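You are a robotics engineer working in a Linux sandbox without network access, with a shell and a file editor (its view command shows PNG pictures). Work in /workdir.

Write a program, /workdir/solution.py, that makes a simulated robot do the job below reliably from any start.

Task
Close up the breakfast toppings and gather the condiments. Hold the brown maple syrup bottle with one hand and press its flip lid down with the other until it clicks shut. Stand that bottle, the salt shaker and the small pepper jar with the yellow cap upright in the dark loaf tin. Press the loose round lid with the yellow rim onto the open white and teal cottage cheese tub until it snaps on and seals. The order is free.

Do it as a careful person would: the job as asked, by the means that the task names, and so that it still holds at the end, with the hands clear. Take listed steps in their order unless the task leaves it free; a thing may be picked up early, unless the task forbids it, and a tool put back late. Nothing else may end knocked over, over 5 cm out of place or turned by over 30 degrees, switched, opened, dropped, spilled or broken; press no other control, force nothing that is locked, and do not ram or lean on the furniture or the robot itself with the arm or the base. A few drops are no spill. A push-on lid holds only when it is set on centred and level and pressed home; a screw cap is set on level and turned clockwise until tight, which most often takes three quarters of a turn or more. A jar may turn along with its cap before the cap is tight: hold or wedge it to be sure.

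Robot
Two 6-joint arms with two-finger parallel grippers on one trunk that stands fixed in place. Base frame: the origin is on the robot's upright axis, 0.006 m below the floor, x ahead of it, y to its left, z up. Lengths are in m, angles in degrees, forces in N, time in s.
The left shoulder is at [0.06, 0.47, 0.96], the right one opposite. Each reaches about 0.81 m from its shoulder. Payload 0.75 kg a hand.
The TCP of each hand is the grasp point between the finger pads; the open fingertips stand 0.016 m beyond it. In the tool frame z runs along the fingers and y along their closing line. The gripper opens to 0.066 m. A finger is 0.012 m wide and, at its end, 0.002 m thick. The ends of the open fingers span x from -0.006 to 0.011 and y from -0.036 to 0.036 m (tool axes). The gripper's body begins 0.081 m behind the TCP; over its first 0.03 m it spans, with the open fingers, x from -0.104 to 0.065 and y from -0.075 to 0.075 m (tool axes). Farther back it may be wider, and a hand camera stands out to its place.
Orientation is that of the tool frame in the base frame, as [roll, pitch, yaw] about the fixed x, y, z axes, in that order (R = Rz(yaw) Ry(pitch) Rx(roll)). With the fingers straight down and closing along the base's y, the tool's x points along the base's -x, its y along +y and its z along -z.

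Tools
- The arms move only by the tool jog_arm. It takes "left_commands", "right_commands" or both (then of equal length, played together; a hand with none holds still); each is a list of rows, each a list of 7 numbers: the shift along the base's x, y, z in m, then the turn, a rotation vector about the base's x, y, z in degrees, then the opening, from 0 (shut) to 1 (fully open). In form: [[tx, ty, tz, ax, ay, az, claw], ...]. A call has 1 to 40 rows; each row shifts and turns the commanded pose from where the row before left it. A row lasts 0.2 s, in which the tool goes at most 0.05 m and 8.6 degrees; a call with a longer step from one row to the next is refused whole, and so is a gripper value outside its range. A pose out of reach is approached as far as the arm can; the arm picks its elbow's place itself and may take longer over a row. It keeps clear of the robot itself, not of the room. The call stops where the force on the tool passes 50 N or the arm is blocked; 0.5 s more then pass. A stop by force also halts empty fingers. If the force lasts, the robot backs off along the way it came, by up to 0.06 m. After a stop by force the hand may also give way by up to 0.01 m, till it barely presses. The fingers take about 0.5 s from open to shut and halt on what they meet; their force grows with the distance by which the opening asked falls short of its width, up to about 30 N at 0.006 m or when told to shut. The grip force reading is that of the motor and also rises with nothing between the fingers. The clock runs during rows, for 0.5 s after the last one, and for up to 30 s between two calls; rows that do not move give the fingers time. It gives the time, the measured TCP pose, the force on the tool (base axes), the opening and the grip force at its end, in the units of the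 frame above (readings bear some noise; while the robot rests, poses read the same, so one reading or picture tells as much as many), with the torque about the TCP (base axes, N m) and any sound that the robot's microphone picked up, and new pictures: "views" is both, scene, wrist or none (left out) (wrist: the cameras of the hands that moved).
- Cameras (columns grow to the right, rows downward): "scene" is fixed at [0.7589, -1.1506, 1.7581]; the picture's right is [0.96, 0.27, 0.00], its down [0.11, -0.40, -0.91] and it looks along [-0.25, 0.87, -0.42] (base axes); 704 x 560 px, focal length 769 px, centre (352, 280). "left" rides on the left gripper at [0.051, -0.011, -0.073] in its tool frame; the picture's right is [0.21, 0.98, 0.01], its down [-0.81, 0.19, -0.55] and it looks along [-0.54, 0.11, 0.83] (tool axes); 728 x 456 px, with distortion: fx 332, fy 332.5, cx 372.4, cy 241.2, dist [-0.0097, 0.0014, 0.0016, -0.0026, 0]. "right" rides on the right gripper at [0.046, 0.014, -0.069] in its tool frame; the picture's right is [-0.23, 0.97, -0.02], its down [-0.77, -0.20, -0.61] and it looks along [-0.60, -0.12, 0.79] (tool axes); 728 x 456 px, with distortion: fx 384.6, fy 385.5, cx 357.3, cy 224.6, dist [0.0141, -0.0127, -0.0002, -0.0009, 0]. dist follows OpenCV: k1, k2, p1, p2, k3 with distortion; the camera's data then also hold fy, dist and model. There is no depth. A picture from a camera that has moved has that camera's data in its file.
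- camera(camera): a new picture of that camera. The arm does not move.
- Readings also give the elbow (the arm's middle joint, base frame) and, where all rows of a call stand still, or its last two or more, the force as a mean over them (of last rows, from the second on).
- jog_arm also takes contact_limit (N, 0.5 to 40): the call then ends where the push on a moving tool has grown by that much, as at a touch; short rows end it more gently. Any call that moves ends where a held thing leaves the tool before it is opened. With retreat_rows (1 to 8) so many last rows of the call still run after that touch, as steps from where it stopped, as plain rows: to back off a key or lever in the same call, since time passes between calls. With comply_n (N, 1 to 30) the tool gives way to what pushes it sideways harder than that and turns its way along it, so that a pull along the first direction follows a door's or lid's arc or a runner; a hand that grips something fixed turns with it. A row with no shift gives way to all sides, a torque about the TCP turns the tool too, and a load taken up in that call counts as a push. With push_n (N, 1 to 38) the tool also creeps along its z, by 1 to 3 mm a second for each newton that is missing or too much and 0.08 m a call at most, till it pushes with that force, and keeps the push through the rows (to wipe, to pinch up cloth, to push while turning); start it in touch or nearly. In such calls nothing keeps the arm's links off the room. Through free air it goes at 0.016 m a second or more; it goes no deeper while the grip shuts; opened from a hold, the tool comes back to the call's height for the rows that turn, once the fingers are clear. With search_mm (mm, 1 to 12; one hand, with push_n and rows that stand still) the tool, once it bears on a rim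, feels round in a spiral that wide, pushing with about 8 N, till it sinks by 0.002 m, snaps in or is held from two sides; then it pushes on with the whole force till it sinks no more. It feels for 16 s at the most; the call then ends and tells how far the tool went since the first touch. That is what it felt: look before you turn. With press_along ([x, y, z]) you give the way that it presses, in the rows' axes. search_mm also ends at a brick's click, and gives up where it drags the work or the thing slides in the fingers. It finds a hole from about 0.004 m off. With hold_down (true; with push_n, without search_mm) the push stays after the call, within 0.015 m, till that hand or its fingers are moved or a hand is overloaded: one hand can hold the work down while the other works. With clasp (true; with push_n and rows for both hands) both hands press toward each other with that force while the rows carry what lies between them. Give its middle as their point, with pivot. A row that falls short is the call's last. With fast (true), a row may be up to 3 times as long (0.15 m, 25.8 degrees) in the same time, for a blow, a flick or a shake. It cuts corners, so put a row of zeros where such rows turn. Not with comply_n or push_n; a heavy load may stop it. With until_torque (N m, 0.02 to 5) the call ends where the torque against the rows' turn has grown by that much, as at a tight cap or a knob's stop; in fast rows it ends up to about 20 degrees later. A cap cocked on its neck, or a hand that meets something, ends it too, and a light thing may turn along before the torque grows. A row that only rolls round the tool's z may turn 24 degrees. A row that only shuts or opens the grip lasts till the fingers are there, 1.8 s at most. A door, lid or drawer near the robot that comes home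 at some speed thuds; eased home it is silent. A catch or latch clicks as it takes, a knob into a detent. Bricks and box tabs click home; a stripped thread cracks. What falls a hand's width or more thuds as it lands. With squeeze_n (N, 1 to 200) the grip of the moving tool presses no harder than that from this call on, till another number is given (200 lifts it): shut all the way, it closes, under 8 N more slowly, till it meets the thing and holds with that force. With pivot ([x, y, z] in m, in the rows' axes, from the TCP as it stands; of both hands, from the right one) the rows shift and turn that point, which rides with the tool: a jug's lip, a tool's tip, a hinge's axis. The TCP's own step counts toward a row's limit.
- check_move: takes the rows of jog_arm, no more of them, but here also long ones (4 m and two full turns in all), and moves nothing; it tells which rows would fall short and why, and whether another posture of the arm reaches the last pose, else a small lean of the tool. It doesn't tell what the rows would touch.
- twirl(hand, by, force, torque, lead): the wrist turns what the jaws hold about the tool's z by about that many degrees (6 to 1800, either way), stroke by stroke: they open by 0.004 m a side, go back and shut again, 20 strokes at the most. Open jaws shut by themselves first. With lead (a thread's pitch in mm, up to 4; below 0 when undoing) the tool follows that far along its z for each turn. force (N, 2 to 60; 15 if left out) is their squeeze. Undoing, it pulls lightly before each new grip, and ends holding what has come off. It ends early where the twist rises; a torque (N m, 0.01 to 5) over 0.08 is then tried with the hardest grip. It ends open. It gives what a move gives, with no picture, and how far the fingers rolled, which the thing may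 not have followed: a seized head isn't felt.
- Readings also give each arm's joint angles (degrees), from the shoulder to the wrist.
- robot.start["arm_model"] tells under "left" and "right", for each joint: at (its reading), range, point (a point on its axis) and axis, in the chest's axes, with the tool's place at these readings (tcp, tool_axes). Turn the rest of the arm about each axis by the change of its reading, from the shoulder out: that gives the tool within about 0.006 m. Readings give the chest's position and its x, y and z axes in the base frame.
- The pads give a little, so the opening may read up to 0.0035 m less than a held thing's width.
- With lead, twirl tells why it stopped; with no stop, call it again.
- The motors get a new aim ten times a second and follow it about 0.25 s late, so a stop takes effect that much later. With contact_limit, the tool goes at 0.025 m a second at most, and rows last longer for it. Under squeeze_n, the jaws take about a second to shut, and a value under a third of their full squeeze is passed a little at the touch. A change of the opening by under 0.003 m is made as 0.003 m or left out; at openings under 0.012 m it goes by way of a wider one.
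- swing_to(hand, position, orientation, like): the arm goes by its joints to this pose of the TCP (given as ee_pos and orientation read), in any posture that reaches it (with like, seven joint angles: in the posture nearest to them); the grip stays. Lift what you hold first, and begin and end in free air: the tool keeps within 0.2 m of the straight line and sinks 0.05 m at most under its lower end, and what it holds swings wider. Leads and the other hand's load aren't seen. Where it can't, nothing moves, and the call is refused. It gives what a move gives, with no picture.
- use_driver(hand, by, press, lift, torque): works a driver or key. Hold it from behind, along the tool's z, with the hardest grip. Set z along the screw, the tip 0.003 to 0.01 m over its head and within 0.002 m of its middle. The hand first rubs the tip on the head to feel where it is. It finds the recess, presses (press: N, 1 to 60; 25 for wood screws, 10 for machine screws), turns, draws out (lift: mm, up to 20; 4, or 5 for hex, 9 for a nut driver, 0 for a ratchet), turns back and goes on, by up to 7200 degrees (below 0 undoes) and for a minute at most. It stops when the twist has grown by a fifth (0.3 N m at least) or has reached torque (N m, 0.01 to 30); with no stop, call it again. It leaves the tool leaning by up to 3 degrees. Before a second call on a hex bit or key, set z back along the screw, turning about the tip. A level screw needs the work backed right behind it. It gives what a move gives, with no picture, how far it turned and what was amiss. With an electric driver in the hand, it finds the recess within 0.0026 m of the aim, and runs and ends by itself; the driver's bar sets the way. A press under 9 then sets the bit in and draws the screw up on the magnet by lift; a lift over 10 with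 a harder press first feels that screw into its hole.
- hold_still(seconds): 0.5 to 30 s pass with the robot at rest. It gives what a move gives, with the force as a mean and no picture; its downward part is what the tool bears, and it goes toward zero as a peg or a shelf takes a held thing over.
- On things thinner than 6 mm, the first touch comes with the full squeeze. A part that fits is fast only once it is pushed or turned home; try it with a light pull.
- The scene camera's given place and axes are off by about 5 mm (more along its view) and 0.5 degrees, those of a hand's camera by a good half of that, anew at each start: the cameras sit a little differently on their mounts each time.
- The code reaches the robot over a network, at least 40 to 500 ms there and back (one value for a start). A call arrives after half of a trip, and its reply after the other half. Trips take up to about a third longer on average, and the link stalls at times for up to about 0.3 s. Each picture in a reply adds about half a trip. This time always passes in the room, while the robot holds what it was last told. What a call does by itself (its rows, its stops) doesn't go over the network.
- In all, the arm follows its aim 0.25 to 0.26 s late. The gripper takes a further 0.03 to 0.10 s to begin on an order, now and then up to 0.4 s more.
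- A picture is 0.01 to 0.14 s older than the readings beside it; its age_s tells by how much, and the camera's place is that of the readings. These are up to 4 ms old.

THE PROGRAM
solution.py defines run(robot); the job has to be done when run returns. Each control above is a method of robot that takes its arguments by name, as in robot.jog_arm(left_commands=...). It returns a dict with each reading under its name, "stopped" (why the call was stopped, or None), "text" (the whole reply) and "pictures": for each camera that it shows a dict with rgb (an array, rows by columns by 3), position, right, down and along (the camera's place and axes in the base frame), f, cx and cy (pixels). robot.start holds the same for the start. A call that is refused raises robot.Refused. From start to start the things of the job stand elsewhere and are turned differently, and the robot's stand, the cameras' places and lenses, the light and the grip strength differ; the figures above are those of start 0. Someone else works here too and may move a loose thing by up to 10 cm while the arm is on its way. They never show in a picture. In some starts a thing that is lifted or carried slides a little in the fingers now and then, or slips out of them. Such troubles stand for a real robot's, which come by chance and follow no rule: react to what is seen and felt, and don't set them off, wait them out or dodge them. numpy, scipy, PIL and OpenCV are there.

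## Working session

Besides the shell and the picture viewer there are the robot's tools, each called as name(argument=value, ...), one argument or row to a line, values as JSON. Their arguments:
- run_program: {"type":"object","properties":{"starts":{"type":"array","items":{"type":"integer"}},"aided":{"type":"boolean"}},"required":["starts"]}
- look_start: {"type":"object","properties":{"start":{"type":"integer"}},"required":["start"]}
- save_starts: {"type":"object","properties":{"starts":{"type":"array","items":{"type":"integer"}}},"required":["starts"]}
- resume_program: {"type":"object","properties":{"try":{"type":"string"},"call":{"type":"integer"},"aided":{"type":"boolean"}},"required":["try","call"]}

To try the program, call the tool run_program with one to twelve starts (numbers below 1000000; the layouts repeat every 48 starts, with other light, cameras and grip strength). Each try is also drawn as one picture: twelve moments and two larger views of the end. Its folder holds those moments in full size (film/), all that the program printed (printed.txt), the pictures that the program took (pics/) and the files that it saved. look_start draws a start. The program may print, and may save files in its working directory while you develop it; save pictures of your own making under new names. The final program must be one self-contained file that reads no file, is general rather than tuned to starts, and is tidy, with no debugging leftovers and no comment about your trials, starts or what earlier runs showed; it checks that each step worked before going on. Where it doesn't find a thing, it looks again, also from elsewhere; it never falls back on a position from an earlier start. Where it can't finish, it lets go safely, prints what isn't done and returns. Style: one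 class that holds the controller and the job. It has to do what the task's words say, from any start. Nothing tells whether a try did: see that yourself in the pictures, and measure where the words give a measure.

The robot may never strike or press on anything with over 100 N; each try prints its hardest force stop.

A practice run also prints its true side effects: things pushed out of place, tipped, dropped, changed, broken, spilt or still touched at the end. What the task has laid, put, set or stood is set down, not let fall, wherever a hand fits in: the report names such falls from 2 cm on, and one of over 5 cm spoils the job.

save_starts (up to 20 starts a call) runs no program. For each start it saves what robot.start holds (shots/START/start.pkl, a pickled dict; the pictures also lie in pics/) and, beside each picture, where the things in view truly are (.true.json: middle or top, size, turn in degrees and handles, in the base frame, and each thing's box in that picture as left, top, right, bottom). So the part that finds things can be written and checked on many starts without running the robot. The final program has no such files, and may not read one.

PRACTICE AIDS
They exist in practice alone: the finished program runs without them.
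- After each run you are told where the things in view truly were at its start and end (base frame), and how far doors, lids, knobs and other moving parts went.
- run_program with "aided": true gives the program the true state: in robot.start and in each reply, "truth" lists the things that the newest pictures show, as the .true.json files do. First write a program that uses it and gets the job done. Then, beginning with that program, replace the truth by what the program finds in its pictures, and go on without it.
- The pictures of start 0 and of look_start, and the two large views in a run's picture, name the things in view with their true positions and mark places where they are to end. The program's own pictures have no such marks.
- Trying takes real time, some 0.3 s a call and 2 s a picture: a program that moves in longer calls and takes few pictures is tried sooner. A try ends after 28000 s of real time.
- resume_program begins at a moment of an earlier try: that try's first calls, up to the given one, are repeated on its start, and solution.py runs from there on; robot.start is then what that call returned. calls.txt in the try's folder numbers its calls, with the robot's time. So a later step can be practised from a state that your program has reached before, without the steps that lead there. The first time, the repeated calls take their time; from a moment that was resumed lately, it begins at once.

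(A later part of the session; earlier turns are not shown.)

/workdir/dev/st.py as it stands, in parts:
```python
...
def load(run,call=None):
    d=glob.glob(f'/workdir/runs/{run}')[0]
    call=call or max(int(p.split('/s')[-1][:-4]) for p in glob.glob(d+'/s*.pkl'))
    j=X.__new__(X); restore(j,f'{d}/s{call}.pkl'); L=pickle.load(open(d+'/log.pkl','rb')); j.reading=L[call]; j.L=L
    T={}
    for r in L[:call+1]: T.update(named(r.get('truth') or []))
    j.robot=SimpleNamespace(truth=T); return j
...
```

```bash
cd /workdir/dev; cat parts/40_things.py; cat dry.py st.py exp.py; cat sm.sh
```

```text
#CONSTANTS

# Colours as ranges of log brightness, log red/green and log green/blue, relative to the counter.
COLOURS = {None: ((0, 0, 0), (0, 0, 0)), "white": ((0.0, -0.18, -0.16), (2, 0.06, 0.02)),
           "pale": ((-0.45, -0.15, -0.15), (0.35, 0.08, 0.05)), "grey": ((-2, -0.15, -0.15), (0.05, 0.1, 0.1)),
           "dark": ((-1.1, -0.08, -0.16), (-0.27, 0.08, 0.03)),
           "yellow": ((-0.5, -0.02, 0.25), (2, 0.25, 3)), "orange": ((-0.6, 0.2, 0.35), (2, 0.6, 3)),
           "brown": ((-1.0, 0.08, 0.03), (0, 0.5, 1))}

# Shapes as rings from the foot up: height, half length and half width in mm, squareness, whether the
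# ring shows as an edge, and the colour from there to the next ring.
SHAPES = {
    "tin": ((2, 117, 52, 20, True, "dark"), (70, 130, 66, 20, False, None), (74, 134.7, 70, 16, True, None),
            (75.5, 126, 61.5, 24, True, "dark")),
    "bottle": ((2, 37, 23.5, 2.6, True, None), (45, 37.5, 23.5, 2.6, False, "brown"),
               (108, 38.8, 24.2, 2.6, False, "brown"), (157, 18.5, 18.5, 2, False, None),
               (164, 20, 20, 2, True, "orange"), (178, 20, 20, 2, True, "orange")),
    "tub": ((1, 38.5, 38.5, 2, True, None), (15, 40, 40, 2, False, "white"), (118, 48.3, 48.3, 2, True, "white")),
    "lid": ((1, 52.2, 52.2, 2, True, "yellow"), (9, 52, 52, 2, True, "yellow"), (8.2, 41.5, 41.5, 2, True, None),
            (8.2, 36.5, 36.5, 2, True, "white")),
    "upturned lid": ((1, 52, 52, 2, True, "yellow"), (10, 52.2, 52.2, 2, True, None), (9.9, 50, 50, 2, False, None),
                     (2, 48, 48, 2, False, "yellow")),
    "jar": ((4, 22, 22, 2, True, None), (78, 22.8, 22.8, 2, False, None), (92, 21, 21, 2, True, "yellow"),
            (110.5, 20.3, 20.3, 2, True, "yellow")),
    "salt": ((3, 18, 18, 2, True, "pale"), (57, 17.5, 17.5, 2, True, "grey"), (74, 17.5, 17.5, 2, True, "grey"),
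             (85, 17.8, 17.8, 2, True, None), (92, 9, 9, 2, False, None)),
    "flap": ((-4, 20, 20, 2, True, "orange"), (4, 20, 20, 2, True, "orange"))}
SHAPES["shut bottle"] = (*SHAPES["bottle"][:-1], (186.5, 20, 20, 2, True, "orange"))

# Half length, half width and height of the things, which grow with the workplace: these are their
# sizes on a counter of the height FULL_SCALE.
SIZES = {"tin": (0.1347, 0.07, 0.0755), "bottle": (0.0388, 0.0248, 0.1793), "tub": (0.0483, 0.0483, 0.1178),
         "lid": (0.0528, 0.0528, 0.0103), "jar": (0.0232, 0.0232, 0.1115), "salt": (0.0227, 0.0227, 0.0948)}
FULL_SCALE, TIN_FLOOR = 0.928, 0.005
HINGE = np.array([0, 0.0199, 0.1803])
#FUNCTIONS

def mesh(thing):
    shut = thing.name == "bottle" and thing.flap < 10 * DEG
    return shape_mesh("shut " * int(shut) + "upturned " * thing.upturned + thing.name)


@cache
def shape_mesh(name):
    """Rings of points over a shape, with its normals and its directions round and up."""
    rings, circle = SHAPES[name], heading(np.arange(0.5, 40) * np.pi / 20)
    rings = ((rings[0][0], 1, 1, 2, False, rings[0][5]), *rings, (rings[-1][0], 1, 1, 2, False, None))
    loops = [(circle / np.linalg.norm(circle, power, axis=1)[:, None] * [x, y, 0] + z * UP) / 1000
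             for z, x, y, power, _, _ in rings]
    rows = []
    for low, high, below, above in zip(loops, loops[1:], rings, rings[1:]):
        count = round(np.linalg.norm(high - low, axis=1).mean() / (0.004 + rings[1][1] / 12000))
        parts = [((step + 0.5) / count, False, below[5]) for step in range(count)]
        for part, crease, colour in parts + [(0, True, None)] * below[4] + [(1, True, None)] * above[4]:
            points = low + part * (high - low)
            around = unit(np.roll(points, -1, 0) - np.roll(points, 1, 0))
            rows.append((points, np.cross(around, high - low), around, unit(high - low), crease, COLOURS[colour]))
    return [np.array(column) for column in zip(*rows)]


def outline(thing, eye):
    """What an eye sees of a thing, in the thing's own frame: edges with their directions, and spots
    with their colours."""
    points, normals, around, upward, crease, colour = mesh(thing)
    facing = (((eye - thing.position) @ thing.axes / thing.size - points) * normals).sum(2)
    onward = np.roll(facing, -1, 1)
    rim, front = (facing * onward < 0) & ~crease[:, None], (facing > 0) & crease[:, None]
    part = (facing[rim] / (facing[rim] - onward[rim]))[:, None]
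    sides = points[rim] + part * (np.roll(points, -1, 1)[rim] - points[rim])
    creases, once = np.unique(points[front].round(5), axis=0, return_index=True)
    rows, columns = np.nonzero((facing > 0) & colour.any((1, 2))[:, None])
    chosen = np.linspace(0, len(rows) - 1, min(len(rows), 47)).astype(int)
    return (np.vstack([sides, creases]), np.vstack([upward[rim], around[front][once]]),
            points[rows[chosen], columns[chosen]], colour[rows[chosen]])


def edge_layers(image):
    """Cosine and sine of twice the edges' direction, scaled by how much an edge stands out."""
    x, y = cv2.Scharr(image, -1, 1, 0, scale=1 / 32), cv2.Scharr(image, -1, 0, 1, scale=1 / 32)
    xx, yy, xy = (cv2.transform(both, np.ones((1, 3))) for both in (x * x, y * y, x * y))
    strength = 0.5 * (xx + yy) + blur(xx + yy, 2.5) + 0.03**2
    return blur(cv2.merge([(yy - xx) / strength, -2 * xy / strength]), 0.8)


def flap_pose(bottle, angle):
    """The middle and the axes of the bottle's flip lid when it stands open by an angle."""
    axes = bottle.axes @ rotation([-angle, 0, 0])
    return bottle.position + bottle.size[2] * (bottle.axes @ HINGE + axes @ [0, -0.0207, 0.0025]), axes


def changed(record, **changes):
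    return SimpleNamespace(**{**vars(record), **changes})


def fit_of(thing):
    return thing.fit


def middle(thing):
    return thing.position + mesh(thing)[0][-1, 0, 2] / 2 * thing.size[2] * thing.axes[:, 2]


def tub_top(tub):
    return tub.position + tub.size[2] * SIZES["tub"][2] * UP


def tilt(thing):
    return np.arccos(np.clip(thing.axes[2, 2], -1, 1))


def moved(thing, shift=0.0, turn=np.eye(3), pivot=None):
    """A thing shifted, and turned about a pivot or its middle."""
    pivot = middle(thing) if pivot is None else pivot
    return changed(thing, position=pivot + turn @ (thing.position - pivot) + shift, axes=turn @ thing.axes)

#INIT
        self.things = {}
        self.random = np.random.default_rng(0)
#BODY

    # ---------------------------------------------------------------- finding things

    def rate(self, thing, views, grain, positions, frames):
        """How well poses near a thing's own fit the pictures, seen `grain` metres to a pixel.

        Gives for each pose the summed fit and how many views' worth of the thing was in sight.
        """
        fit, sight = np.zeros((2, len(positions)))
        for view in views:
            limit = np.array(view.rgb.shape[1::-1])
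            distance = np.linalg.norm(middle(thing) - view.position)
            corners = project(view, thing.position + mesh(thing)[0][::3, ::10] * thing.size @ thing.axes.T)
            if (sample(view.free, corners / 4) > distance).mean() < 0.2:
                continue
            edges, directions, spots, colours = outline(thing, view.position)
            pixels = project(view, positions[:, None] + np.vstack([edges, spots]) @ frames.swapaxes(-1, -2))
            ends = project(view, thing.position + np.array([edges, edges + 0.001 * directions]) * thing.size @ thing.axes.T)
            slants = heading(2 * bearing(ends[1] - ends[0]))[:, :2]
            shrink = max(1.0, grain * view.lens[0, 0] / distance)
            low = np.clip(pixels.min(0).min(0) - 6 * shrink, 0, limit - 40).astype(int)
            high = np.clip(pixels.max(0).max(0) + 6 * shrink, low + 40, limit).astype(int)
            size = np.ceil((high - low) / shrink).astype(int)
            image = cv2.resize(view.rgb[low[1]:high[1], low[0]:high[0]], size, interpolation=cv2.INTER_AREA)
            image = np.log((blur(image / self.grey[view.camera], 0.6) + 0.15) / 1.15)
            seen, count = sample(view.free, pixels / 4) > distance, len(edges)
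            pixels = (pixels - low + 0.5) * size / (high - low) - 0.5
            along = (sample(edge_layers(image), pixels[:, :count]) * slants).sum(2)
            fit += (along * seen[:, :count]).mean(1)
            sight += seen[:, :count].mean(1)
            if len(spots):
                red, green, blue = cv2.split(sample(image, pixels[:, count:]))
                tint = np.array([(red + green + blue) / 3, red - green, green - blue])
                inside = np.minimum(tint - colours.T[:, :1], colours.T[:, 1:] - tint).min(0)
                fit += 0.15 * (np.clip(inside / 0.04, -1, 1) * seen[:, count:]).mean(1)
        return fit, sight

    def refine(self, thing, views, shift, turn, grains, stretch=0.0, pivot=None):
        """Improve a thing's pose and size by trying random changes of about the given sizes."""
        spread = np.r_[shift, turn, stretch, stretch]
        for grain in grains:
            centre = middle(thing) if pivot is None else pivot
            changes = self.random.normal(size=(60, 8)) * spread
            changes = np.vstack([changes, -changes])
            turns = Rotation.from_rotvec(changes[:, 3:6]).as_matrix()
            fit, _ = self.rate(thing, views, grain, centre + turns @ (thing.position - centre) + changes[:, :3],
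                               turns @ thing.axes * thing.size * np.exp(changes[:, None, [6, 6, 7]]))
            best = changes[np.argsort(-fit)[:14]]
            step, spread = best.mean(0), 0.3 * spread + 0.7 * np.sqrt((best**2).mean(0))
            size = np.clip(thing.size * np.exp(step[[6, 6, 7]]), *np.array([0.88, 1.12]) * self.counter / FULL_SCALE)
            thing = changed(moved(thing, step[:3], rotation(step[3:6]), centre), size=size)
        return self.judge(thing, views)

    def judge(self, thing, views):
        fit, sight = self.rate(thing, views, 0.0015, thing.position[None], thing.axes * thing.size)
        return changed(thing, fit=fit[0] / (sight[0] + 0.2 * max(len(views), 1)**0.5), sight=sight[0])

    def unhidden(self, views, thing):
        """The views with those parts struck out in which other things stand before a thing."""
        result = []
        for view in views:
            free = view.free.copy()
            for other in self.things.values():
                nearer = (np.linalg.norm((other.position - view.position)[:2])
                          < np.linalg.norm((thing.position - view.position)[:2]))
                if (other.position[2] > thing.position[2] + 0.08 or nearer and other.name not in (thing.name, "tin", "lid")
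                        and thing.position[2] < other.position[2] + 0.08):
                    pixels = project(view, other.position + mesh(other)[0] * other.size @ other.axes.T)
                    cv2.fillConvexPoly(free, cv2.convexHull(np.int32(pixels.reshape(-1, 2) / 4)), 0)
            result.append(changed(view, free=free))
        return result

    def over_counter(self, points, margin=0.0):
        return points @ self.inward > self.edge + margin

    def support(self, name, points):
        """The height at which a thing would rest at some points."""
        height = np.where(self.over_counter(points), self.counter, PLATFORM_TOP)
        if name == "tin":
            return height
        tin = self.things["tin"]
        inside = (np.abs((points - tin.position) @ tin.axes) < tin.size * SIZES["tin"])[..., :2].all(-1)
        if name == "lid":
            top = tub_top(self.things["tub"])
            height = np.where(np.linalg.norm((points - top)[..., :2], axis=-1) < 0.035, top[2] - 0.004, height)
        return np.where(inside, self.counter + TIN_FLOOR, height)

    def search(self, thing, views, allowed, stretch=0.0):
        """The place among the allowed cells of the map where a thing fits best, resting as it does now."""
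        length, width, height = SIZES[thing.name]
        grain = 0.002 + 0.045 * length
        yaws = np.linspace(0, np.pi, max(1, round(2 * (length - width) / grain - 2)), endpoint=False)
        if np.sin(tilt(thing)) > 0.2:
            grain = 0.0045
            yaws = np.arange(0, 2 * np.pi, 6 * grain / max(height, 2 * length))
        spots = level_grid(MAP_LOW, MAP_HIGH, 1.7 * grain, middle(thing)[2] - self.support(thing.name, middle(thing)))
        spots = spots[on_map(allowed, spots)]
        spots[:, 2] += self.support(thing.name, spots)
        tiles = spots[:, :2] // (0.04 + 14 * grain)
        found = [self.judge(thing, views)]
        for tile in np.unique(tiles, axis=0):
            own, guesses = spots[(tiles == tile).all(1)], []
            clear = self.unhidden(views, moved(thing, own.mean(0) - middle(thing)))
            for yaw in yaws:
                guess = moved(thing, own.mean(0) - middle(thing), rot_z(yaw))
                positions = guess.position + own - own.mean(0)
                fit, sight = self.rate(guess, clear, grain, positions, guess.axes * thing.size)
                fit /= sight + 1
                guesses.append(changed(guess, position=positions[fit.argmax()], fit=fit.max()))
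            found.append(max(guesses, key=fit_of))
        found.sort(key=fit_of, reverse=True)
        return max((self.fit_resting(guess, views, stretch, True) for guess in found[:8]
                    if guess.fit >= 0.6 * found[0].fit - 0.1), key=fit_of)

    def fit_resting(self, thing, views, stretch=0.0, turn=False):
        """Fit a thing where it rests: its place and, if asked, its size and how it is turned."""
        length, width, _ = SIZES[thing.name]
        turn = turn and (length != width or np.sin(tilt(thing)) > 0.2)
        return self.refine(thing, self.unhidden(views, thing), (0.004, 0.004, 0), (0, 0, turn * min(0.007 / length, 0.18)),
                           np.geomspace(0.002 + 0.03 * length, 0.001, 9), stretch)

    def find_flap(self, bottle, views):
        """The bottle turned so that its hinge is where the open flip lid shows, with that lid's angle."""
        def flap(turn, angle, grain):
            guess = changed(bottle, axes=bottle.axes @ rot_z(turn * DEG), flap=angle * DEG)
            position, axes = flap_pose(guess, guess.flap)
            lid = changed(bottle, name="flap", position=position, axes=axes)
            fit, sight = self.rate(lid, views, grain, position[None], axes * lid.size)
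            return fit[0] / (sight[0] + 0.3), turn, angle, guess

        _, turn, angle, _ = max(flap(turn, angle, 0.004) for turn in (0, 180) for angle in range(6, 151, 12))
        for step in (6, 3, 1.5):
            _, turn, angle, best = max(flap(turn + a * step, angle + b * step, 0.0005 * step)
                                         for a, b in product((-1, 0, 1), repeat=2))
        if angle < 12:
            return changed(bottle, flap=max(angle, 1) * DEG)
        return best

    def find_things(self):
        """Search the map's taken cells within the arms' reach for all things of the job."""
        grid = level_grid(MAP_LOW, MAP_HIGH, CELL, self.counter)
        reach = np.min([np.linalg.norm((grid - SHOULDER[hand][0])[..., :2], axis=2) for hand in HANDS], 0)
        depth = CELL * ndimage.distance_transform_edt(ndimage.maximum_filter(self.clutter, 9))
        allowed = (reach < 0.78) & self.over_counter(grid, 0.015) & (depth < 0.15)
        self.things = {}
        for name, (_, width, _) in SIZES.items():
            guess = SimpleNamespace(name=name, position=self.counter * UP + (self.edge + 0.01) * self.inward, axes=np.eye(3),
                                    size=np.full(3, self.counter / FULL_SCALE), flap=2.0 * (name == "bottle"), upturned=False)
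            thing = self.search(guess, self.views, allowed & (depth > max(0.8 * width - 0.02, 0)),
                                0.04 if name == "salt" else 0.01)
            self.things[name] = changed(thing, usual=thing.fit)
            allowed &= np.linalg.norm(grid - thing.position, axis=2) > width + 0.01
        self.things["bottle"] = self.find_flap(self.things["bottle"], self.views)
"offline: dry run of the whole plan on recorded surveys"
import os
os.environ['OMP_NUM_THREADS']=os.environ['OPENBLAS_NUM_THREADS']='1'
from off import *
import off
class Stop(BaseException): pass
class D(Job):
    def posture(s,h): return s.q[h].copy()
    def follow(s,paths,rest=0,sag=None,**o):
        for h,p in paths.items():
            if len(p): s.q[h]=np.array(p[-1])
            s.reading[h+'_width']=max(s.opening[h],s.w if s.w else 0)
        return True
    w=0
    def grasp(s,g):
        s.w=g.width; super().grasp(g); s.w=0
    def confirm(s,n,h): return s.things[n]
    def check_load(s,h): pass
    def take_pictures(s,*a,**k): return [0]
    def locate(s,n,h=None):
        s.doubts.discard(n); t=s.things[n]
        if len(s.look_at(middle(t),.24,2,h))<2: s.out.append('FEWVIEWS')
        s.things[n]=moved(t,np.r_[s.random.normal(size=2)*.002,0])
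    def review(s): s.look_at(middle(s.things['tin']),.28,3)
    def press(s,h,sound): s.heard+=sound; return super().press(h,sound)
    def pinch_lid(s,*a): s.w=.006; super().pinch_lid(*a); s.w=0
    def inspect_lid(s):
        l=s.things['lid']; s.look_at(l.position,.2,3); s.n+=1
        if s.n==1: s.things['lid']=moved(l,0,rotation(.08*heading(s.random.uniform(0,6.3))))
        else: s.things['lid']=changed(l,axes=np.eye(3))
        return s.things['lid']
    def go(s,h,goal):
        mv=s.move
        def m(h,route,**k):
            c=s.crowding(h,np.array(route),max(s.opening[h],s.reading[h+'_width']),s.load[h],other=s.balls(OTHER[h]),scale=.012)
            if c[1:-2].max(initial=0)>max(4.1,c[0],c[-1]): s.out.append(f'go!{c.max():.1f}')
            mv(h,route,**k)
        s.move=m
        try: super().go(h,goal)
        finally: del s.move
    def plan_carry(s,n,g):
        r=super().plan_carry(n,g); t=r[2].thing; tin=s.things['tin']
        s.out.append(f"{n[0]}{r[1].hand[0]}{r[0]:.1f}"+(f"@{(t.position-tin.position)@tin.axes[:,0]*1e3:.0f}" if s.in_tin(t) else 'P' if t.position[0]<.18 else 'S')); return r
    def shut_bottle(s):
        c=s.plan_shutting(s.things['bottle'])[0]; super().shut_bottle()
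        if not s.things['bottle'].flap: s.out.append(f'shut{c:.1f}')
    def plan_pinch(s,l):
        r=super().plan_pinch(l)
        if l is s.things['lid']: s.out.append(f'pinch{r[0]:.1f}')
        return r
    def slide_lid(s,g): s.out.append('slide%.0f'%(1e3*np.linalg.norm(g.position-s.things['lid'].position))); super().slide_lid(g)
    def clasp_lid(s,*a): s.out.append('CLASP'+('P' if a[1].position[0]<.2 else '')); super().clasp_lid(*a)
    def attempt(s,step,*a):
        try: step(*a)
        except RuntimeError as e:
            s.out.append(f'TROUBLE({getattr(step,"func",step).__name__}: {e})'); raise Stop
        return True
def surveys():
    d={}
    for p in sorted(glob.glob('/workdir/runs/*/dev.txt')):
        n,k=p.split('/')[-2].split('_start'); t=open(p).read()
        if int(n)>=34 and 'FOUND salt' in t and os.path.exists(p.replace('dev.txt','log.pkl')):
            d[int(k)%48]=(p[:-7],int(t.split('FOUND salt')[1].split('STATE at call ')[1].split()[0]))
    return dict(sorted(d.items()))
def start(k,seed=0):
    d,c=surveys()[k]; L=pickle.load(open(d+'log.pkl','rb')); j=D(SimpleNamespace(start=L[0]))
    vars(j).update(pickle.load(open(f'{d}s{c}.pkl','rb'))); j.reading=L[c]
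    for t in j.things.values(): vars(t).setdefault('upturned',False)
    j.q={h:Job.posture(j,h) for h in HANDS}; j.out=[]; j.n=0; j.take_stock=lambda:None
    j.random=np.random.default_rng(seed); return j
def dry(j):
    import io,contextlib
    t=time.time()
    try:
        with contextlib.redirect_stdout(io.StringIO()) as f: j.do()
        if 'All' not in f.getvalue(): j.out.append(f.getvalue())
    except Stop: pass
    return ' '.join(j.out)+f' {time.time()-t:.0f}s'
if __name__=='__main__':
    for k in [int(a) for a in sys.argv[1:]] or surveys(): print(k,dry(start(k)),flush=True)
"offline: load a dumped state"
from exp import *
from mont import mont
from ov import overlay
import rec,glob
rec.LOG=sys.stdout
def load(run,call=None):
    d=glob.glob(f'/workdir/runs/{run}')[0]
    call=call or max(int(p.split('/s')[-1][:-4]) for p in glob.glob(d+'/s*.pkl'))
    j=X.__new__(X); restore(j,f'{d}/s{call}.pkl'); L=pickle.load(open(d+'/log.pkl','rb')); j.reading=L[call]; j.L=L
    T={}
    for r in L[:call+1]: T.update(named(r.get('truth') or []))
    j.robot=SimpleNamespace(truth=T); return j
def views_at(j,run,call):
    d=glob.glob(f'/workdir/runs/{run}')[0]; out=[]; keep=j.reading
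    for c,p in j.L[call]['pictures'].items():
        files=sorted(glob.glob(f'{d}/pics/*_{c}.png'),key=lambda f:int(f.split('/')[-1].split('_')[0]))
        later=sum(c in r['pictures'] for r in j.L[call+1:]); j.reading=j.L[call]
        out.append(j.make_view(c,{**p,'rgb':cv2.imread(files[-1-later])[:,:,::-1]}))
    j.reading=keep; return out
import re
def states(run): return sorted(int(p.split('/s')[-1][:-4]) for p in glob.glob(f'/workdir/runs/{run}/s[0-9]*.pkl'))
def surveyed(run):
    "state after take_stock with its views; truth as at the start"
    c=states(run)[0]; j=load(run,c); j.views=[v for k in range(c+1) for v in views_at(j,run,k)]; T={}
    for r in j.L[::-1]: T.update(named(r.get('truth') or []))
    j.T=T; return j
def why(j,hand,q,opening,load=None,touch=()):
    "nearest gaps by obstacle"
    balls=j.arm_balls(hand,q,opening)[:-4]
    if load: balls=np.vstack([balls,np.pad(skin(carried(load,forward(j.shoulder[hand],q))),((0,0),(0,1)))])
    p,r=balls[:,:3],balls[:,3]; x,y,z=p.T
    g={n:distance_to(t,p) for n,t in j.things.items()}
    if 'bottle' in j.things and j.things['bottle'].flap>.5: g['flap']=distance_to_flap(j.things['bottle'],p)
    g['counter']=outside(j.edge-p@j.inward,z-j.counter); g['platform']=outside(x-PLATFORM_FRONT,np.abs(y)-PLATFORM_SIDE,z-PLATFORM_TOP)
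    g['clutter']=np.min([outside(on_map(l,p),z-j.counter-h) for h,l in j.clutter_gaps.items()],0)
    for n in touch:
        if n in g: g[n][:2*len(FINGER)]=1
    return sorted((round(float((v-r).min()*1e3)),n,int((v-r).argmin())) for n,v in g.items())[:3]
from rec import *
from job import *
K={'tub':'dairy tub','lid':'tublid','bottle':'maple flavor bottle','jar':'spice jar','salt':'salt shaker','tin':'loaf tin'}
def sg(g): return f'{g.hand[0]} h{g.height} l{g.lean/DEG:.0f} r{g.roll/DEG:.0f} c{getattr(g,"cost",0):.1f} q{(g.path[1]/DEG).round()}'
def st(t): return f'{t.name} {t.position} yaw{bearing(t.axes[:,0])/DEG:.0f} tilt{np.arccos(min(1,t.axes[2,2]))/DEG:.1f} fit{t.fit:.2f}/{getattr(t,"usual",0):.2f} s{t.sight:.1f}'
N=[]; WATCH=True
class Quit(BaseException): pass
class X(Job):
    def plan_carry(s,n,goals):
        r=super().plan_carry(n,goals); log('PLAN',n,round(r[0],1),sg(r[1]),'->',sg(r[2]),r[2].thing.position); return r
    def confirm(s,n,h):
        p=s.things[n].position; r=super().confirm(n,h); log('CONFIRM',st(r),'shift',((r.position-p)*1e3).round(1)); return r
    def notice(s,v):
        r=super().notice(v)
        for n in s.doubts if r else (): log('NOTICED',st(s.things[n]))
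        return r
    def locate(s,n,*a):
        p=s.things[n].position; r=super().locate(n,*a); log('LOCATED',st(s.things[n]),'shift',((s.things[n].position-p)*1e3).round(1)); return r
    def take_stock(s):
        super().take_stock(); log('counter',s.counter,'edge',s.edge,s.inward,{h:sum(a.camera==b.camera==h for a,b,_,_ in s.ties) for h in HANDS})
        for n,t in s.things.items(): log('FOUND',st(t),t.size,((t.position-s.robot.truth[K[n]]['centre'])[:2]*1e3).round() if K[n] in s.robot.truth else '',round(t.flap/DEG))
    def plan_pinch(s,lid):
        r=super().plan_pinch(lid)
        if lid is s.things['lid']: log('PINCHPLAN',round(r[0],1),r[1],r[2] and r[2].position,r[3] and np.array(r[3])/[DEG,1,DEG])
        return r
    def plan_clasp(s,lid):
        r=super().plan_clasp(lid); log('CLASPPLAN',round(r[0],1),r[2].position-lid.position,round(r[1]/DEG)); return r
    def plan_unclasp(s,lid):
        r=super().plan_unclasp(lid); log('CLASPPLAN to',round(r[0],1),r[2].position,round(r[1]/DEG)); return r
    def step_clasp(s,lid,*a):
        super().step_clasp(lid,*a)
        t=s.robot.truth['tublid']; c,y=s.clasped_at(lid); F=[np.array(s.reading[h+'_contact_force']) for h in HANDS]
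        log('CLASPED z',round(a[1][2],3),'true',((np.array(t['centre'])-[0,0,.0045]-a[1])*1e3).round(),'tilt',t.get('tilt'),'w',s.reading[OTHER[lid]+'_width'],s.reading[OTHER[lid]+'_grasp_force'])
    def inspect_lid(s):
        r=super().inspect_lid(); log('INSPECT',st(s.things['lid']),st(s.things['tub']),'rel',((s.things['lid'].position-s.things['tub'].position)*1e3).round(1)); return r
    def check_load(s,h):
        a=s.load[h]; super().check_load(h); b=s.load[h]; t=s.robot.truth[K[a.name]]; c=carried(b,s.pose(h))
        log('LOAD',a.name,'same' if a is b else f'SLID {((b.position-a.position)*1e3).round(1)} {(turn_between(a.axes,b.axes)/DEG).round(1)} fit {b.fit:.2f}','vs true',((c.position+c.axes[:,2]*c.size[2]*SIZES[c.name][2]/2-t['centre'])*1e3).round(1),round(tilt(c)/DEG),t.get('tilt'))
    def plan_righting(s,t):
        r=super().plan_righting(t); log('RIGHTING',round(r[0],1),sg(r[1]),r[2][-1].position); return r
    def attempt(s,step,*a):
        f=getattr(step,'func',step).__name__
        if f not in('let_go','park','take_stock','set_down','lower_lid','lead_clasp','confirm'): dump(s)
        log('STEP',f,[x for x in getattr(step,'args',a) if isinstance(x,str)])
        def w():
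            try: step(*a)
            except Exception as e:
                log('TROUBLE',repr(e)); N.append(1)
                if len(N)>3 or 'no room' in str(e): raise Quit
                raise
        return super().attempt(w)
def begin(robot):
    r=Rec(robot)
    if robot.start['time_s']<1: return r,X(r),False
    j=X.__new__(X); j.robot=r; j.reading=robot.start; j.views=[]; j.ties=[]
    p=open('/workdir/dev/resume.txt').read().strip(); restore(j,p); r.L=r.L*(1+int(p.split('/s')[-1][:-4])); return r,j,True
def go_on(robot):
    r,j,resumed=begin(robot)
    if resumed:
        j.take_stock=lambda:None
        for k,v in dict(heard='',failed_grips=[],doubts=set(),put_back=None,placed={n for n in GRIPS if n in j.things and j.in_tin(j.things[n])}).items(): vars(j).setdefault(k,v)
    try: j.do()
    except Quit: print('gave up (dev)')
    finally: dump(j); r.save()
for d in /workdir/runs/$1; do echo "== $d"; grep "${2:-TROUBLE\|NOTICED\|INSPECT\|PINCHPLAN\|RIGHTING\|heard}" $d/dev.txt | cut -c1-${3:-170}; done
```

```bash
cd /workdir; ls runs | tail -15; ls runs/061_start20; grep -v "^TRUE\|^STATE" runs/061_start20/dev.txt | cut -c1-200 | tail -90
```

```text
060_start15
060_start16
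060_start17
060_start27
060_start5
060_start6
060_start8
061_start17
061_start18
061_start19
061_start20
061_start21
061_start23
061_start39
061_start8
calls.txt
dev.txt
film
film.png
log.pkl
pics
printed.txt
s113.pkl
s134.pkl
s139.pkl
s156.pkl
s21.pkl
s43.pkl
s65.pkl
s87.pkl
solution.py
      TRUE maple flavor bottle flip lid [0.401, 0.022, 0.992] by [ 1.  3. -1.] tilt None yaw None 3.9
  #106 271.0 shut_bottle/press/push r18 [0.4105, 0.0211, 1.0115] F[14.7, 11.7, 32.2] w0.0 18.8  ['heard: click']
      TRUE maple flavor bottle flip lid [0.403, 0.025, 0.991] by [ 2.  3. -1.] tilt None yaw None -0.0
  #107 274.0 shut_bottle/press/push r12 [0.4093, 0.0205, 1.0113] F[-2.9, -4.3, 18.0] w0.0 18.4  
  #108 278.2 shut_bottle/press/push r18 [0.4074, 0.0185, 1.0118] F[-11.6, -13.4, 7.5] w0.0 18.6  
  #109 279.7 press/rise/line r5 [0.4047, 0.0137, 1.0256] F[-18.9, -20.0, -8.0] w0.0 19.2  
  #110 280.9 rise/line/settle r3 [0.4036, 0.0162, 1.0485] F[-17.2, -17.2, -9.5] w0.0 18.9  
  #111 285.7 shut_bottle/park/go r21 [0.2699, -0.4616, 1.2375] F[11.4, 1.0, 14.0] w0.0 18.6  
  #112 287.0 shut_bottle/release/set_fingers l3 [0.3851, 0.0071, 0.9206] F[-2.0, 11.4, 3.9] w0.066 0.2  
  #113 289.0 shut_bottle/release/line l7 [0.3244, 0.0067, 0.9386] F[4.3, -18.9, -6.7] w0.066 0.1  
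STEP carry ['bottle']
PLAN bottle 1.6 l h0.169 l60 r0 c0.2 q[-38.  22.  95. -73.  45.  99.] -> l h0.169 l60 r0 c1.1 q[-37.  47.  50.  38.  30. -44.] [0.6831 0.0878 0.8303]
  #114 297.0 pick_up/grasp/go l34 [0.3899, 0.071, 0.9925] F[-13.1, 10.6, -0.6] w0.066 0.1  
  #115 297.8 confirm/confirm/take_pictures l1 [0.3902, 0.0707, 0.9921] F[-12.6, 10.8, 0.2] w0.066 0.1  
CONFIRM bottle [0.4028 0.013  0.8259] yaw180 tilt0.0 fit0.62/0.62 s3.0 shift [ 0.4 -6.9  0. ]
  #116 299.7 pick_up/grasp/line l4 [0.3982, 0.0483, 0.9945] F[-12.7, 9.3, 0.6] w0.0548 0.1  
  #117 300.9 grasp/line/settle l3 [0.3992, 0.0472, 0.9935] F[-10.7, 8.8, -1.1] w0.0548 0.1  
  #118 302.0 grasp/line/settle l3 [0.3977, 0.0471, 0.9931] F[-13.5, 9.5, -1.5] w0.0548 0.1  
  #119 303.8 pick_up/grasp/line l6 [0.3935, 0.0182, 0.9738] F[-13.1, 12.8, 1.5] w0.0548 0.0  
  #120 304.9 grasp/line/settle l3 [0.3966, 0.0166, 0.976] F[-12.2, 10.9, 1.3] w0.0548 0.1  
  #121 306.3 pick_up/grasp/set_fingers l3 [0.3969, 0.0159, 0.976] F[-9.0, 9.4, 1.8] w0.0344 24.2  
  #122 307.7 attempt/carry/line l4 [0.3971, 0.0159, 0.9903] F[-1.3, -1.3, -14.2] w0.0344 23.9  
      TRUE maple flavor bottle [0.399, 0.019, 0.921] by [-2.  1. 14.] tilt 2 yaw 180.0 
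  #123 315.0 carry/set_down/go l32 [0.6662, 0.0782, 1.0852] F[-26.7, 22.4, -10.7] w0.0344 24.4  
      TRUE maple flavor bottle [0.672, 0.083, 1.006] by [273.  64.  85.] tilt 2 yaw -107.0 
  #124 315.7 check_load/check_load/take_pictures l1 [0.6666, 0.0779, 1.0851] F[-28.5, 23.7, -12.0] w0.0344 23.9  
LOAD bottle SLID [-0.5 -0.6 -4.1] [ 0.4 -0.3 -0.1] fit 0.51 vs true [3.4 2.7 2.9] 2 2
  #125 317.8 carry/set_down/line l4 [0.6745, 0.0769, 1.0734] F[-29.4, 24.6, -12.1] w0.0344 23.3  
      TRUE maple flavor bottle [0.679, 0.083, 0.994] by [  7.   1. -12.] tilt 0 yaw -106.0 
  #126 319.2 carry/set_down/line l9 [0.676, 0.0757, 1.0105] F[-24.3, 19.6, -9.9] w0.0344 23.8 stopped in row 5 (left hand): the force on the tool passed its limit at 50 N (the readings are from after 
      TRUE maple flavor bottle [0.677, 0.085, 0.931] by [ -2.   2. -63.] tilt 3 yaw -106.0 
TROUBLE RuntimeError('a move fell short: stopped in row 5 (left hand): the force on the tool passed its limit at 50 N (the readings are from after the stop); the commanded pose is now the measured one
STEP let_go ['right']
  #127 320.0 attempt/let_go/relax r1 [0.2698, -0.4622, 1.2445] F[-9.0, 1.7, -17.4] w0.0 18.6  ['stops so far: 1, the hardest at 50 N']
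      TRUE maple flavor bottle [0.677, 0.084, 0.933] by [ 0. -1.  2.] tilt 3 yaw -106.0 
STEP let_go ['left']
  #128 320.8 attempt/let_go/relax l1 [0.676, 0.0748, 1.0194] F[-20.9, 17.0, -11.1] w0.0344 24.1  ['stops so far: 1, the hardest at 50 N']
      TRUE maple flavor bottle [0.678, 0.084, 0.94] by [1. 0. 7.] tilt 2 yaw -106.0 
  #129 322.0 attempt/let_go/set_fingers l3 [0.6761, 0.0745, 1.0227] F[-23.9, 19.5, -11.6] w0.0344 24.0  ['stops so far: 1, the hardest at 50 N']
      TRUE maple flavor bottle [0.678, 0.083, 0.943] by [ 0. -1.  3.] tilt 2 yaw -106.0 
STEP set_down []
  #130 323.4 attempt/set_down/go l35 [0.6709, 0.0787, 1.0032] F[-20.4, 16.6, -7.4] w0.0342 23.7 stopped in row 3 (left hand): the force on the tool passed its limit at 50 N (the readings are from afte
      TRUE maple flavor bottle [0.675, 0.088, 0.924] by [ -3.   5. -19.] tilt 1 yaw -106.0 
      TRUE salt shaker [0.628, 0.075, 0.872] by [-2.  0.  0.] tilt 0 yaw -35.0 
TROUBLE RuntimeError('a move fell short: stopped in row 3 (left hand): the force on the tool passed its limit at 50 N (the readings are from after the stop); the commanded pose is now the measured one
  #131 324.5 attempt/let_go/set_fingers l3 [0.6713, 0.0785, 1.0037] F[-14.4, 12.3, -4.3] w0.0342 24.3  ['stops so far: 2, the hardest at 50 N']
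  #132 326.3 attempt/attempt/let_go l4 [0.6735, 0.0786, 0.99] F[24.1, -20.2, 6.1] w0.0342 23.6 stopped in row 4 (left hand): the force on the tool changed by as much as was asked; the commanded pose n
      TRUE maple flavor bottle [0.677, 0.088, 0.911] by [  2.   1. -13.] tilt 1 yaw -106.0 
  #133 327.7 let_go/release/set_fingers l3 [0.6719, 0.0777, 0.9788] F[25.4, -20.8, 2.7] w0.066 0.0  ['stops so far: 2, the hardest at 50 N']
  #134 329.4 let_go/release/line l6 [0.6351, 0.089, 1.0108] F[25.9, -21.1, 0.6] w0.066 0.0  ['stops so far: 2, the hardest at 50 N']
STEP locate ['bottle']
  #135 331.0 look_at/park/go r5 [0.2719, -0.4628, 1.2267] F[10.7, -0.5, 16.1] w0.0 18.5  ['stops so far: 2, the hardest at 50 N']
  #136 335.5 locate/look_at/go l19 [0.564, 0.1097, 1.0457] F[-16.7, 9.9, -5.1] w0.066 0.1  ['stops so far: 2, the hardest at 50 N']
  #137 336.2 locate/look_at/take_pictures l1 [0.564, 0.1097, 1.0457] F[-16.8, 10.2, -4.4] w0.066 0.0  ['stops so far: 2, the hardest at 50 N']
  #138 341.9 locate/look_at/go l24 [0.6359, 0.2354, 1.0271] F[3.6, -1.2, 5.7] w0.066 0.1  ['stops so far: 2, the hardest at 50 N']
  #139 342.6 locate/look_at/take_pictures l1 [0.6359, 0.2354, 1.0271] F[3.3, -0.5, 5.8] w0.066 0.1  ['stops so far: 2, the hardest at 50 N']
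LOCATED bottle [0.6799 0.0914 0.8309] yaw-107 tilt0.0 fit0.55/0.62 s2.8 shift [7.5 0.1 0. ]
STEP carry ['bottle']
PLAN bottle 2.4 l h0.169 l60 r180 c1.3 q[-36.  45.  54.  37.  28. 137.] -> l h0.169 l60 r180 c1.1 q[-37.  47.  50.  38.  30. 136.] [0.6831 0.0878 0.8303]
  #140 353.3 pick_up/grasp/go l40 [0.5636, 0.1678, 1.1138] F[-17.6, 10.0, -8.9] w0.066 0.0  ['stops so far: 2, the hardest at 50 N']
  #141 359.5 pick_up/grasp/go l28 [0.6105, 0.0898, 0.9827] F[-17.4, 15.5, -1.8] w0.066 0.1  ['stops so far: 2, the hardest at 50 N']
  #142 360.2 confirm/confirm/take_pictures l1 [0.6106, 0.0898, 0.9827] F[-17.8, 17.0, -1.3] w0.066 0.1  ['stops so far: 2, the hardest at 50 N']
CONFIRM bottle [0.6795 0.0919 0.8309] yaw-107 tilt0.0 fit0.55/0.62 s2.8 shift [-0.4  0.5  0. ]
  #143 362.4 pick_up/grasp/line l5 [0.6282, 0.0827, 1.0025] F[-17.7, 14.3, 0.0] w0.055 0.0  ['stops so far: 2, the hardest at 50 N']
  #144 363.6 grasp/line/settle l3 [0.6355, 0.0884, 1.0083] F[-9.9, 6.3, 1.4] w0.055 0.1  ['stops so far: 2, the hardest at 50 N']
  #145 364.7 grasp/line/settle l3 [0.6357, 0.0922, 1.0053] F[-17.9, 16.1, -1.5] w0.055 0.1  ['stops so far: 2, the hardest at 50 N']
  #146 365.9 grasp/line/settle l3 [0.6363, 0.0929, 1.0062] F[-14.5, 13.5, -0.4] w0.055 0.1  ['stops so far: 2, the hardest at 50 N']
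  #147 367.7 pick_up/grasp/line l6 [0.6653, 0.0803, 0.9888] F[-21.1, 17.9, 0.6] w0.055 0.0  ['stops so far: 2, the hardest at 50 N']
  #148 368.8 grasp/line/settle l3 [0.6656, 0.0814, 0.9892] F[-21.3, 17.4, -1.7] w0.055 0.1  ['stops so far: 2, the hardest at 50 N']
  #149 370.0 grasp/line/settle l3 [0.6661, 0.0821, 0.9888] F[-22.1, 18.4, -1.6] w0.055 0.0  ['stops so far: 2, the hardest at 50 N']
  #150 371.4 pick_up/grasp/set_fingers l3 [0.6669, 0.082, 0.9889] F[-16.0, 11.7, 1.0] w0.0352 23.8  ['stops so far: 2, the hardest at 50 N']
  #151 374.2 attempt/carry/line l11 [0.6795, 0.0921, 1.0691] F[-30.4, 24.4, -12.2] w0.0352 23.9  ['stops so far: 2, the hardest at 50 N']
      TRUE maple flavor bottle [0.689, 0.099, 0.99] by [12.  9. 79.] tilt 0 yaw -102.0 
  #152 375.3 carry/set_down/go l13 [0.6758, 0.095, 1.0304] F[-26.7, 21.1, -10.5] w0.0354 23.8 stopped in row 3 (left hand): the force on the tool passed its limit at 50 N (the readings are from after 
      TRUE maple flavor bottle [0.691, 0.101, 0.951] by [  2.   2. -39.] tilt 5 yaw -102.0 
      TRUE loaf tin [0.628, 0.077, 0.861] by [0. 3. 0.] tilt 0 yaw -165.0 
TROUBLE RuntimeError('a move fell short: stopped in row 3 (left hand): the force on the tool passed its limit at 50 N (the readings are from after the stop); the commanded pose is now the measured one
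STEP let_go ['right']
  #153 376.0 attempt/let_go/relax r1 [0.2732, -0.4628, 1.2326] F[-7.8, 1.7, -16.0] w0.0 18.6  ['stops so far: 3, the hardest at 50 N']
      TRUE maple flavor bottle [0.691, 0.1, 0.954] by [ 0. -1.  3.] tilt 5 yaw -102.0 
STEP let_go ['left']
  #154 376.8 attempt/let_go/relax l1 [0.6766, 0.0953, 1.0412] F[-25.0, 21.1, -11.3] w0.0352 24.3  ['stops so far: 3, the hardest at 50 N']
      TRUE maple flavor bottle [0.692, 0.1, 0.962] by [1. 0. 8.] tilt 6 yaw -102.0 
  #155 377.9 attempt/let_go/set_fingers l3 [0.6762, 0.0941, 1.0422] F[0.4, -0.7, -2.2] w0.0352 24.5  ['stops so far: 3, the hardest at 50 N']
STEP set_down []
  #156 379.0 attempt/set_down/go l14 [0.6712, 0.0976, 1.0094] F[-24.0, 19.8, -8.2] w0.0352 24.6 stopped in row 3 (left hand): the force on the tool passed its limit at 50 N (the readings are from afte
      TRUE maple flavor bottle [0.684, 0.105, 0.93] by [ -8.   6. -33.] tilt 4 yaw -103.0 
      TRUE salt shaker [0.629, 0.078, 0.872] by [1. 2. 0.] tilt 0 yaw -33.0 
      TRUE loaf tin [0.628, 0.079, 0.861] by [0. 2. 0.] tilt 0 yaw -164.0 
TROUBLE RuntimeError('a move fell short: stopped in row 3 (left hand): the force on the tool passed its limit at 50 N (the readings are from after the stop); the commanded pose is now the measured one
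```

```bash
cd /workdir/dev; export OMP_NUM_THREADS=1 OPENBLAS_NUM_THREADS=1; python - <<'EOF'
import pickle,glob,re,numpy as np
rows=[]
for p in sorted(glob.glob('/workdir/runs/*/log.pkl')):
    n=int(p.split('/')[-2].split('_')[0])
    if n<34: continue
    try: L=pickle.load(open(p,'rb')); T=open(p.replace('log.pkl','dev.txt')).read()
    except Exception as e: continue
    for m in re.finditer(r'^  #(\d+) \S+ (\S+) ([lr])(\d+) ',T,re.M):
        c=int(m[1]); 
        if c>=len(L) or 'push' in m[2] : continue
        h={'l':'left','r':'right'}[m[3]]; r=L[c]
        q=np.delete(r[h+'_joint angles'],2); q0=np.delete(L[c-1][h+'_joint angles'],2)
        F=np.linalg.norm(r[h+'_contact_force']); stop='passed its limit' in (r['stopped'] or '')
        rows.append((p.split('/')[-2],c,m[2],q[2],q0[2],F,stop,q[1]-q0[1]))
for r in rows:
    if r[6]: print(r[:3],np.round(r[3:6]),round(r[7]))
q=np.array([r[3] for r in rows]);F=np.array([r[5] for r in rows])
for a in range(20,90,5):
    m=(q>=a)&(q<a+5)
    if m.any(): print(a,m.sum(),np.percentile(F[m],[50,90,100]).round())
print([ (r[0],r[1],r[2][-14:],round(r[4]),round(r[3]),round(r[5]),round(r[7])) for r in rows if min(r[3],r[4])<45 and not r[6] and abs(r[3]-r[4])>2][:70])
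EOF
```

```text
('061_start20', 126, 'carry/set_down/line') [37. 28. 33.] 0
('061_start20', 130, 'attempt/set_down/go') [37. 35. 27.] 0
('061_start20', 152, 'carry/set_down/go') [36. 32. 36.] 0
('061_start20', 156, 'attempt/set_down/go') [38. 34. 32.] 0
20 2 [32. 33. 33.]
25 23 [32. 33. 40.]
30 76 [33. 36. 41.]
35 238 [29. 34. 42.]
40 273 [29. 34. 40.]
45 417 [27. 32. 44.]
50 520 [25. 30. 38.]
55 891 [23. 27. 35.]
60 973 [21. 26. 32.]
65 926 [19. 25. 29.]
70 831 [18. 23. 33.]
75 1122 [14. 21. 45.]
80 706 [14. 20. 25.]
85 674 [13. 19. 23.]
[('035_start33', 285, 'lid/look_at/go', 65, 43, 31, 13), ('035_start33', 287, 'lid/look_at/go', 43, 35, 34, 6), ('035_start33', 289, 'l_tub/hover/go', 35, 45, 30, -2), ('035_start33', 290, 'l_tub/hover/go', 45, 37, 33, 6), ('035_start33', 292, 'ake_steps/line', 36, 47, 33, 0), ('035_start33', 306, 'lid/look_at/go', 75, 40, 33, 13), ('035_start33', 308, 'lid/look_at/go', 40, 69, 20, -6), ('035_start33', 310, 'l_tub/hover/go', 69, 44, 26, 10), ('035_start33', 312, 'ake_steps/line', 44, 58, 29, -2), ('035_start33', 325, 'lid/look_at/go', 46, 35, 32, 10), ('035_start33', 327, 'lid/look_at/go', 35, 45, 30, -10), ('035_start33', 331, 'ake_steps/line', 44, 58, 20, -2), ('035_start33', 346, 'iew/look_at/go', 43, 73, 21, -24), ('037_start1', 12, 'e_stock/survey', 65, 39, 23, 28), ('037_start1', 14, 'e_stock/survey', 39, 91, 11, -56), ('037_start1', 35, 'ry/set_down/go', 79, 41, 32, 11), ('037_start1', 38, '/set_down/line', 41, 54, 13, 2), ('037_start1', 67, 'ate/look_at/go', 74, 40, 30, 7), ('037_start1', 69, 'ate/look_at/go', 40, 66, 18, -5), ('037_start1', 284, 'iew/look_at/go', 57, 42, 29, 15), ('037_start1', 286, 'ttempt/park/go', 42, 82, 12, -65), ('037_start102', 12, 'e_stock/survey', 64, 39, 25, 28), ('037_start102', 14, 'e_stock/survey',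 39, 91, 13, -57), ('037_start102', 32, 'ry/set_down/go', 94, 38, 26, 28), ('037_start102', 34, '/set_down/line', 38, 36, 32, 1), ('037_start102', 35, '/set_down/line', 36, 57, 23, -3), ('037_start102', 130, 'ry/set_down/go', 71, 43, 32, 9), ('037_start102', 134, '/set_down/line', 43, 67, 26, -5), ('037_start102', 218, 'iew/look_at/go', 51, 43, 28, 8), ('037_start102', 220, 'iew/look_at/go', 42, 48, 26, 9), ('037_start102', 317, 'ate/look_at/go', 56, 41, 30, 12), ('037_start102', 319, 'hover/park/go', 41, 81, 14, -62), ('037_start2', 12, 'e_stock/survey', 63, 42, 29, 26), ('037_start2', 14, 'e_stock/survey', 41, 89, 14, -54), ('037_start2', 219, 'ate/look_at/go', 93, 44, 32, 39), ('037_start2', 221, 'ate/look_at/go', 44, 71, 23, -33), ('037_start2', 233, 'ate/look_at/go', 84, 35, 32, 29), ('037_start2', 235, 'ate/look_at/go', 35, 60, 25, -6), ('037_start2', 241, 'ate/look_at/go', 60, 32, 34, 16), ('037_start2', 243, 'iew/look_at/go', 32, 69, 23, 0), ('037_start2', 291, 'ate/look_at/go', 54, 33, 32, 6), ('037_start2', 293, 'ate/look_at/go', 33, 54, 26, -7), ('037_start2', 337, 'ate/look_at/go', 97, 44, 30, 37), ('037_start2', 340, 'ate/look_at/go', 43, 58, 26, -7), ('037_start2', 354, 'lid/look_at/go', 67, 41, 33, 18), ('037_start2', 356, 'lid/look_at/go', 41, 102, 17, -29), ('037_start2', 398, 'ate/look_at/go', 94, 35, 34, 26), ('037_start2', 400, 'ate/look_at/go', 35, 75, 21, -33), ('037_start4', 12, 'e_stock/survey', 65, 38, 24, 28), ('037_start4', 14, 'e_stock/survey', 38, 92, 11, -57), ('037_start4', 30, 'mpt/carry/line', 47, 42, 24, 0), ('037_start4', 31, 'ry/set_down/go', 42, 45, 25, -10), ('037_start4', 34, '/set_down/line', 44, 61, 7, -1), ('037_start4', 55, 'ry/set_down/go', 96, 43, 28, 25), ('037_start4', 57, '/set_down/line', 43, 47, 32, -1), ('037_start4', 58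, 'wn/line/settle', 47, 45, 10, 0), ('037_start4', 59, '/set_down/line', 45, 66, 26, -3), ('037_start4', 159, 'ake_steps/line', 48, 44, 32, 1), ('037_start4', 160, 'lid/look_at/go', 44, 54, 28, -6), ('037_start4', 162, 'lid/look_at/go', 54, 28, 29, 4), ('037_start4', 164, 'lid/look_at/go', 28, 76, 8, -19), ('037_start4', 184, 'lid/look_at/go', 70, 42, 32, 12), ('037_start4', 187, 'ate/look_at/go', 41, 62, 23, -13), ('037_start4', 189, 'ate/look_at/go', 62, 37, 34, 22), ('037_start4', 191, 'lid/look_at/go', 37, 63, 24, -15), ('037_start4', 196, 'lid/look_at/go', 58, 37, 7, 5), ('037_start4', 204, 'ate/look_at/go', 37, 71, 24, -20), ('037_start4', 210, 'lid/look_at/go', 58, 45, 31, 0), ('037_start4', 212, 'lid/look_at/go', 45, 64, 23, -6), ('037_start4', 214, 'ate/look_at/go', 64, 31, 36, 12)]
```

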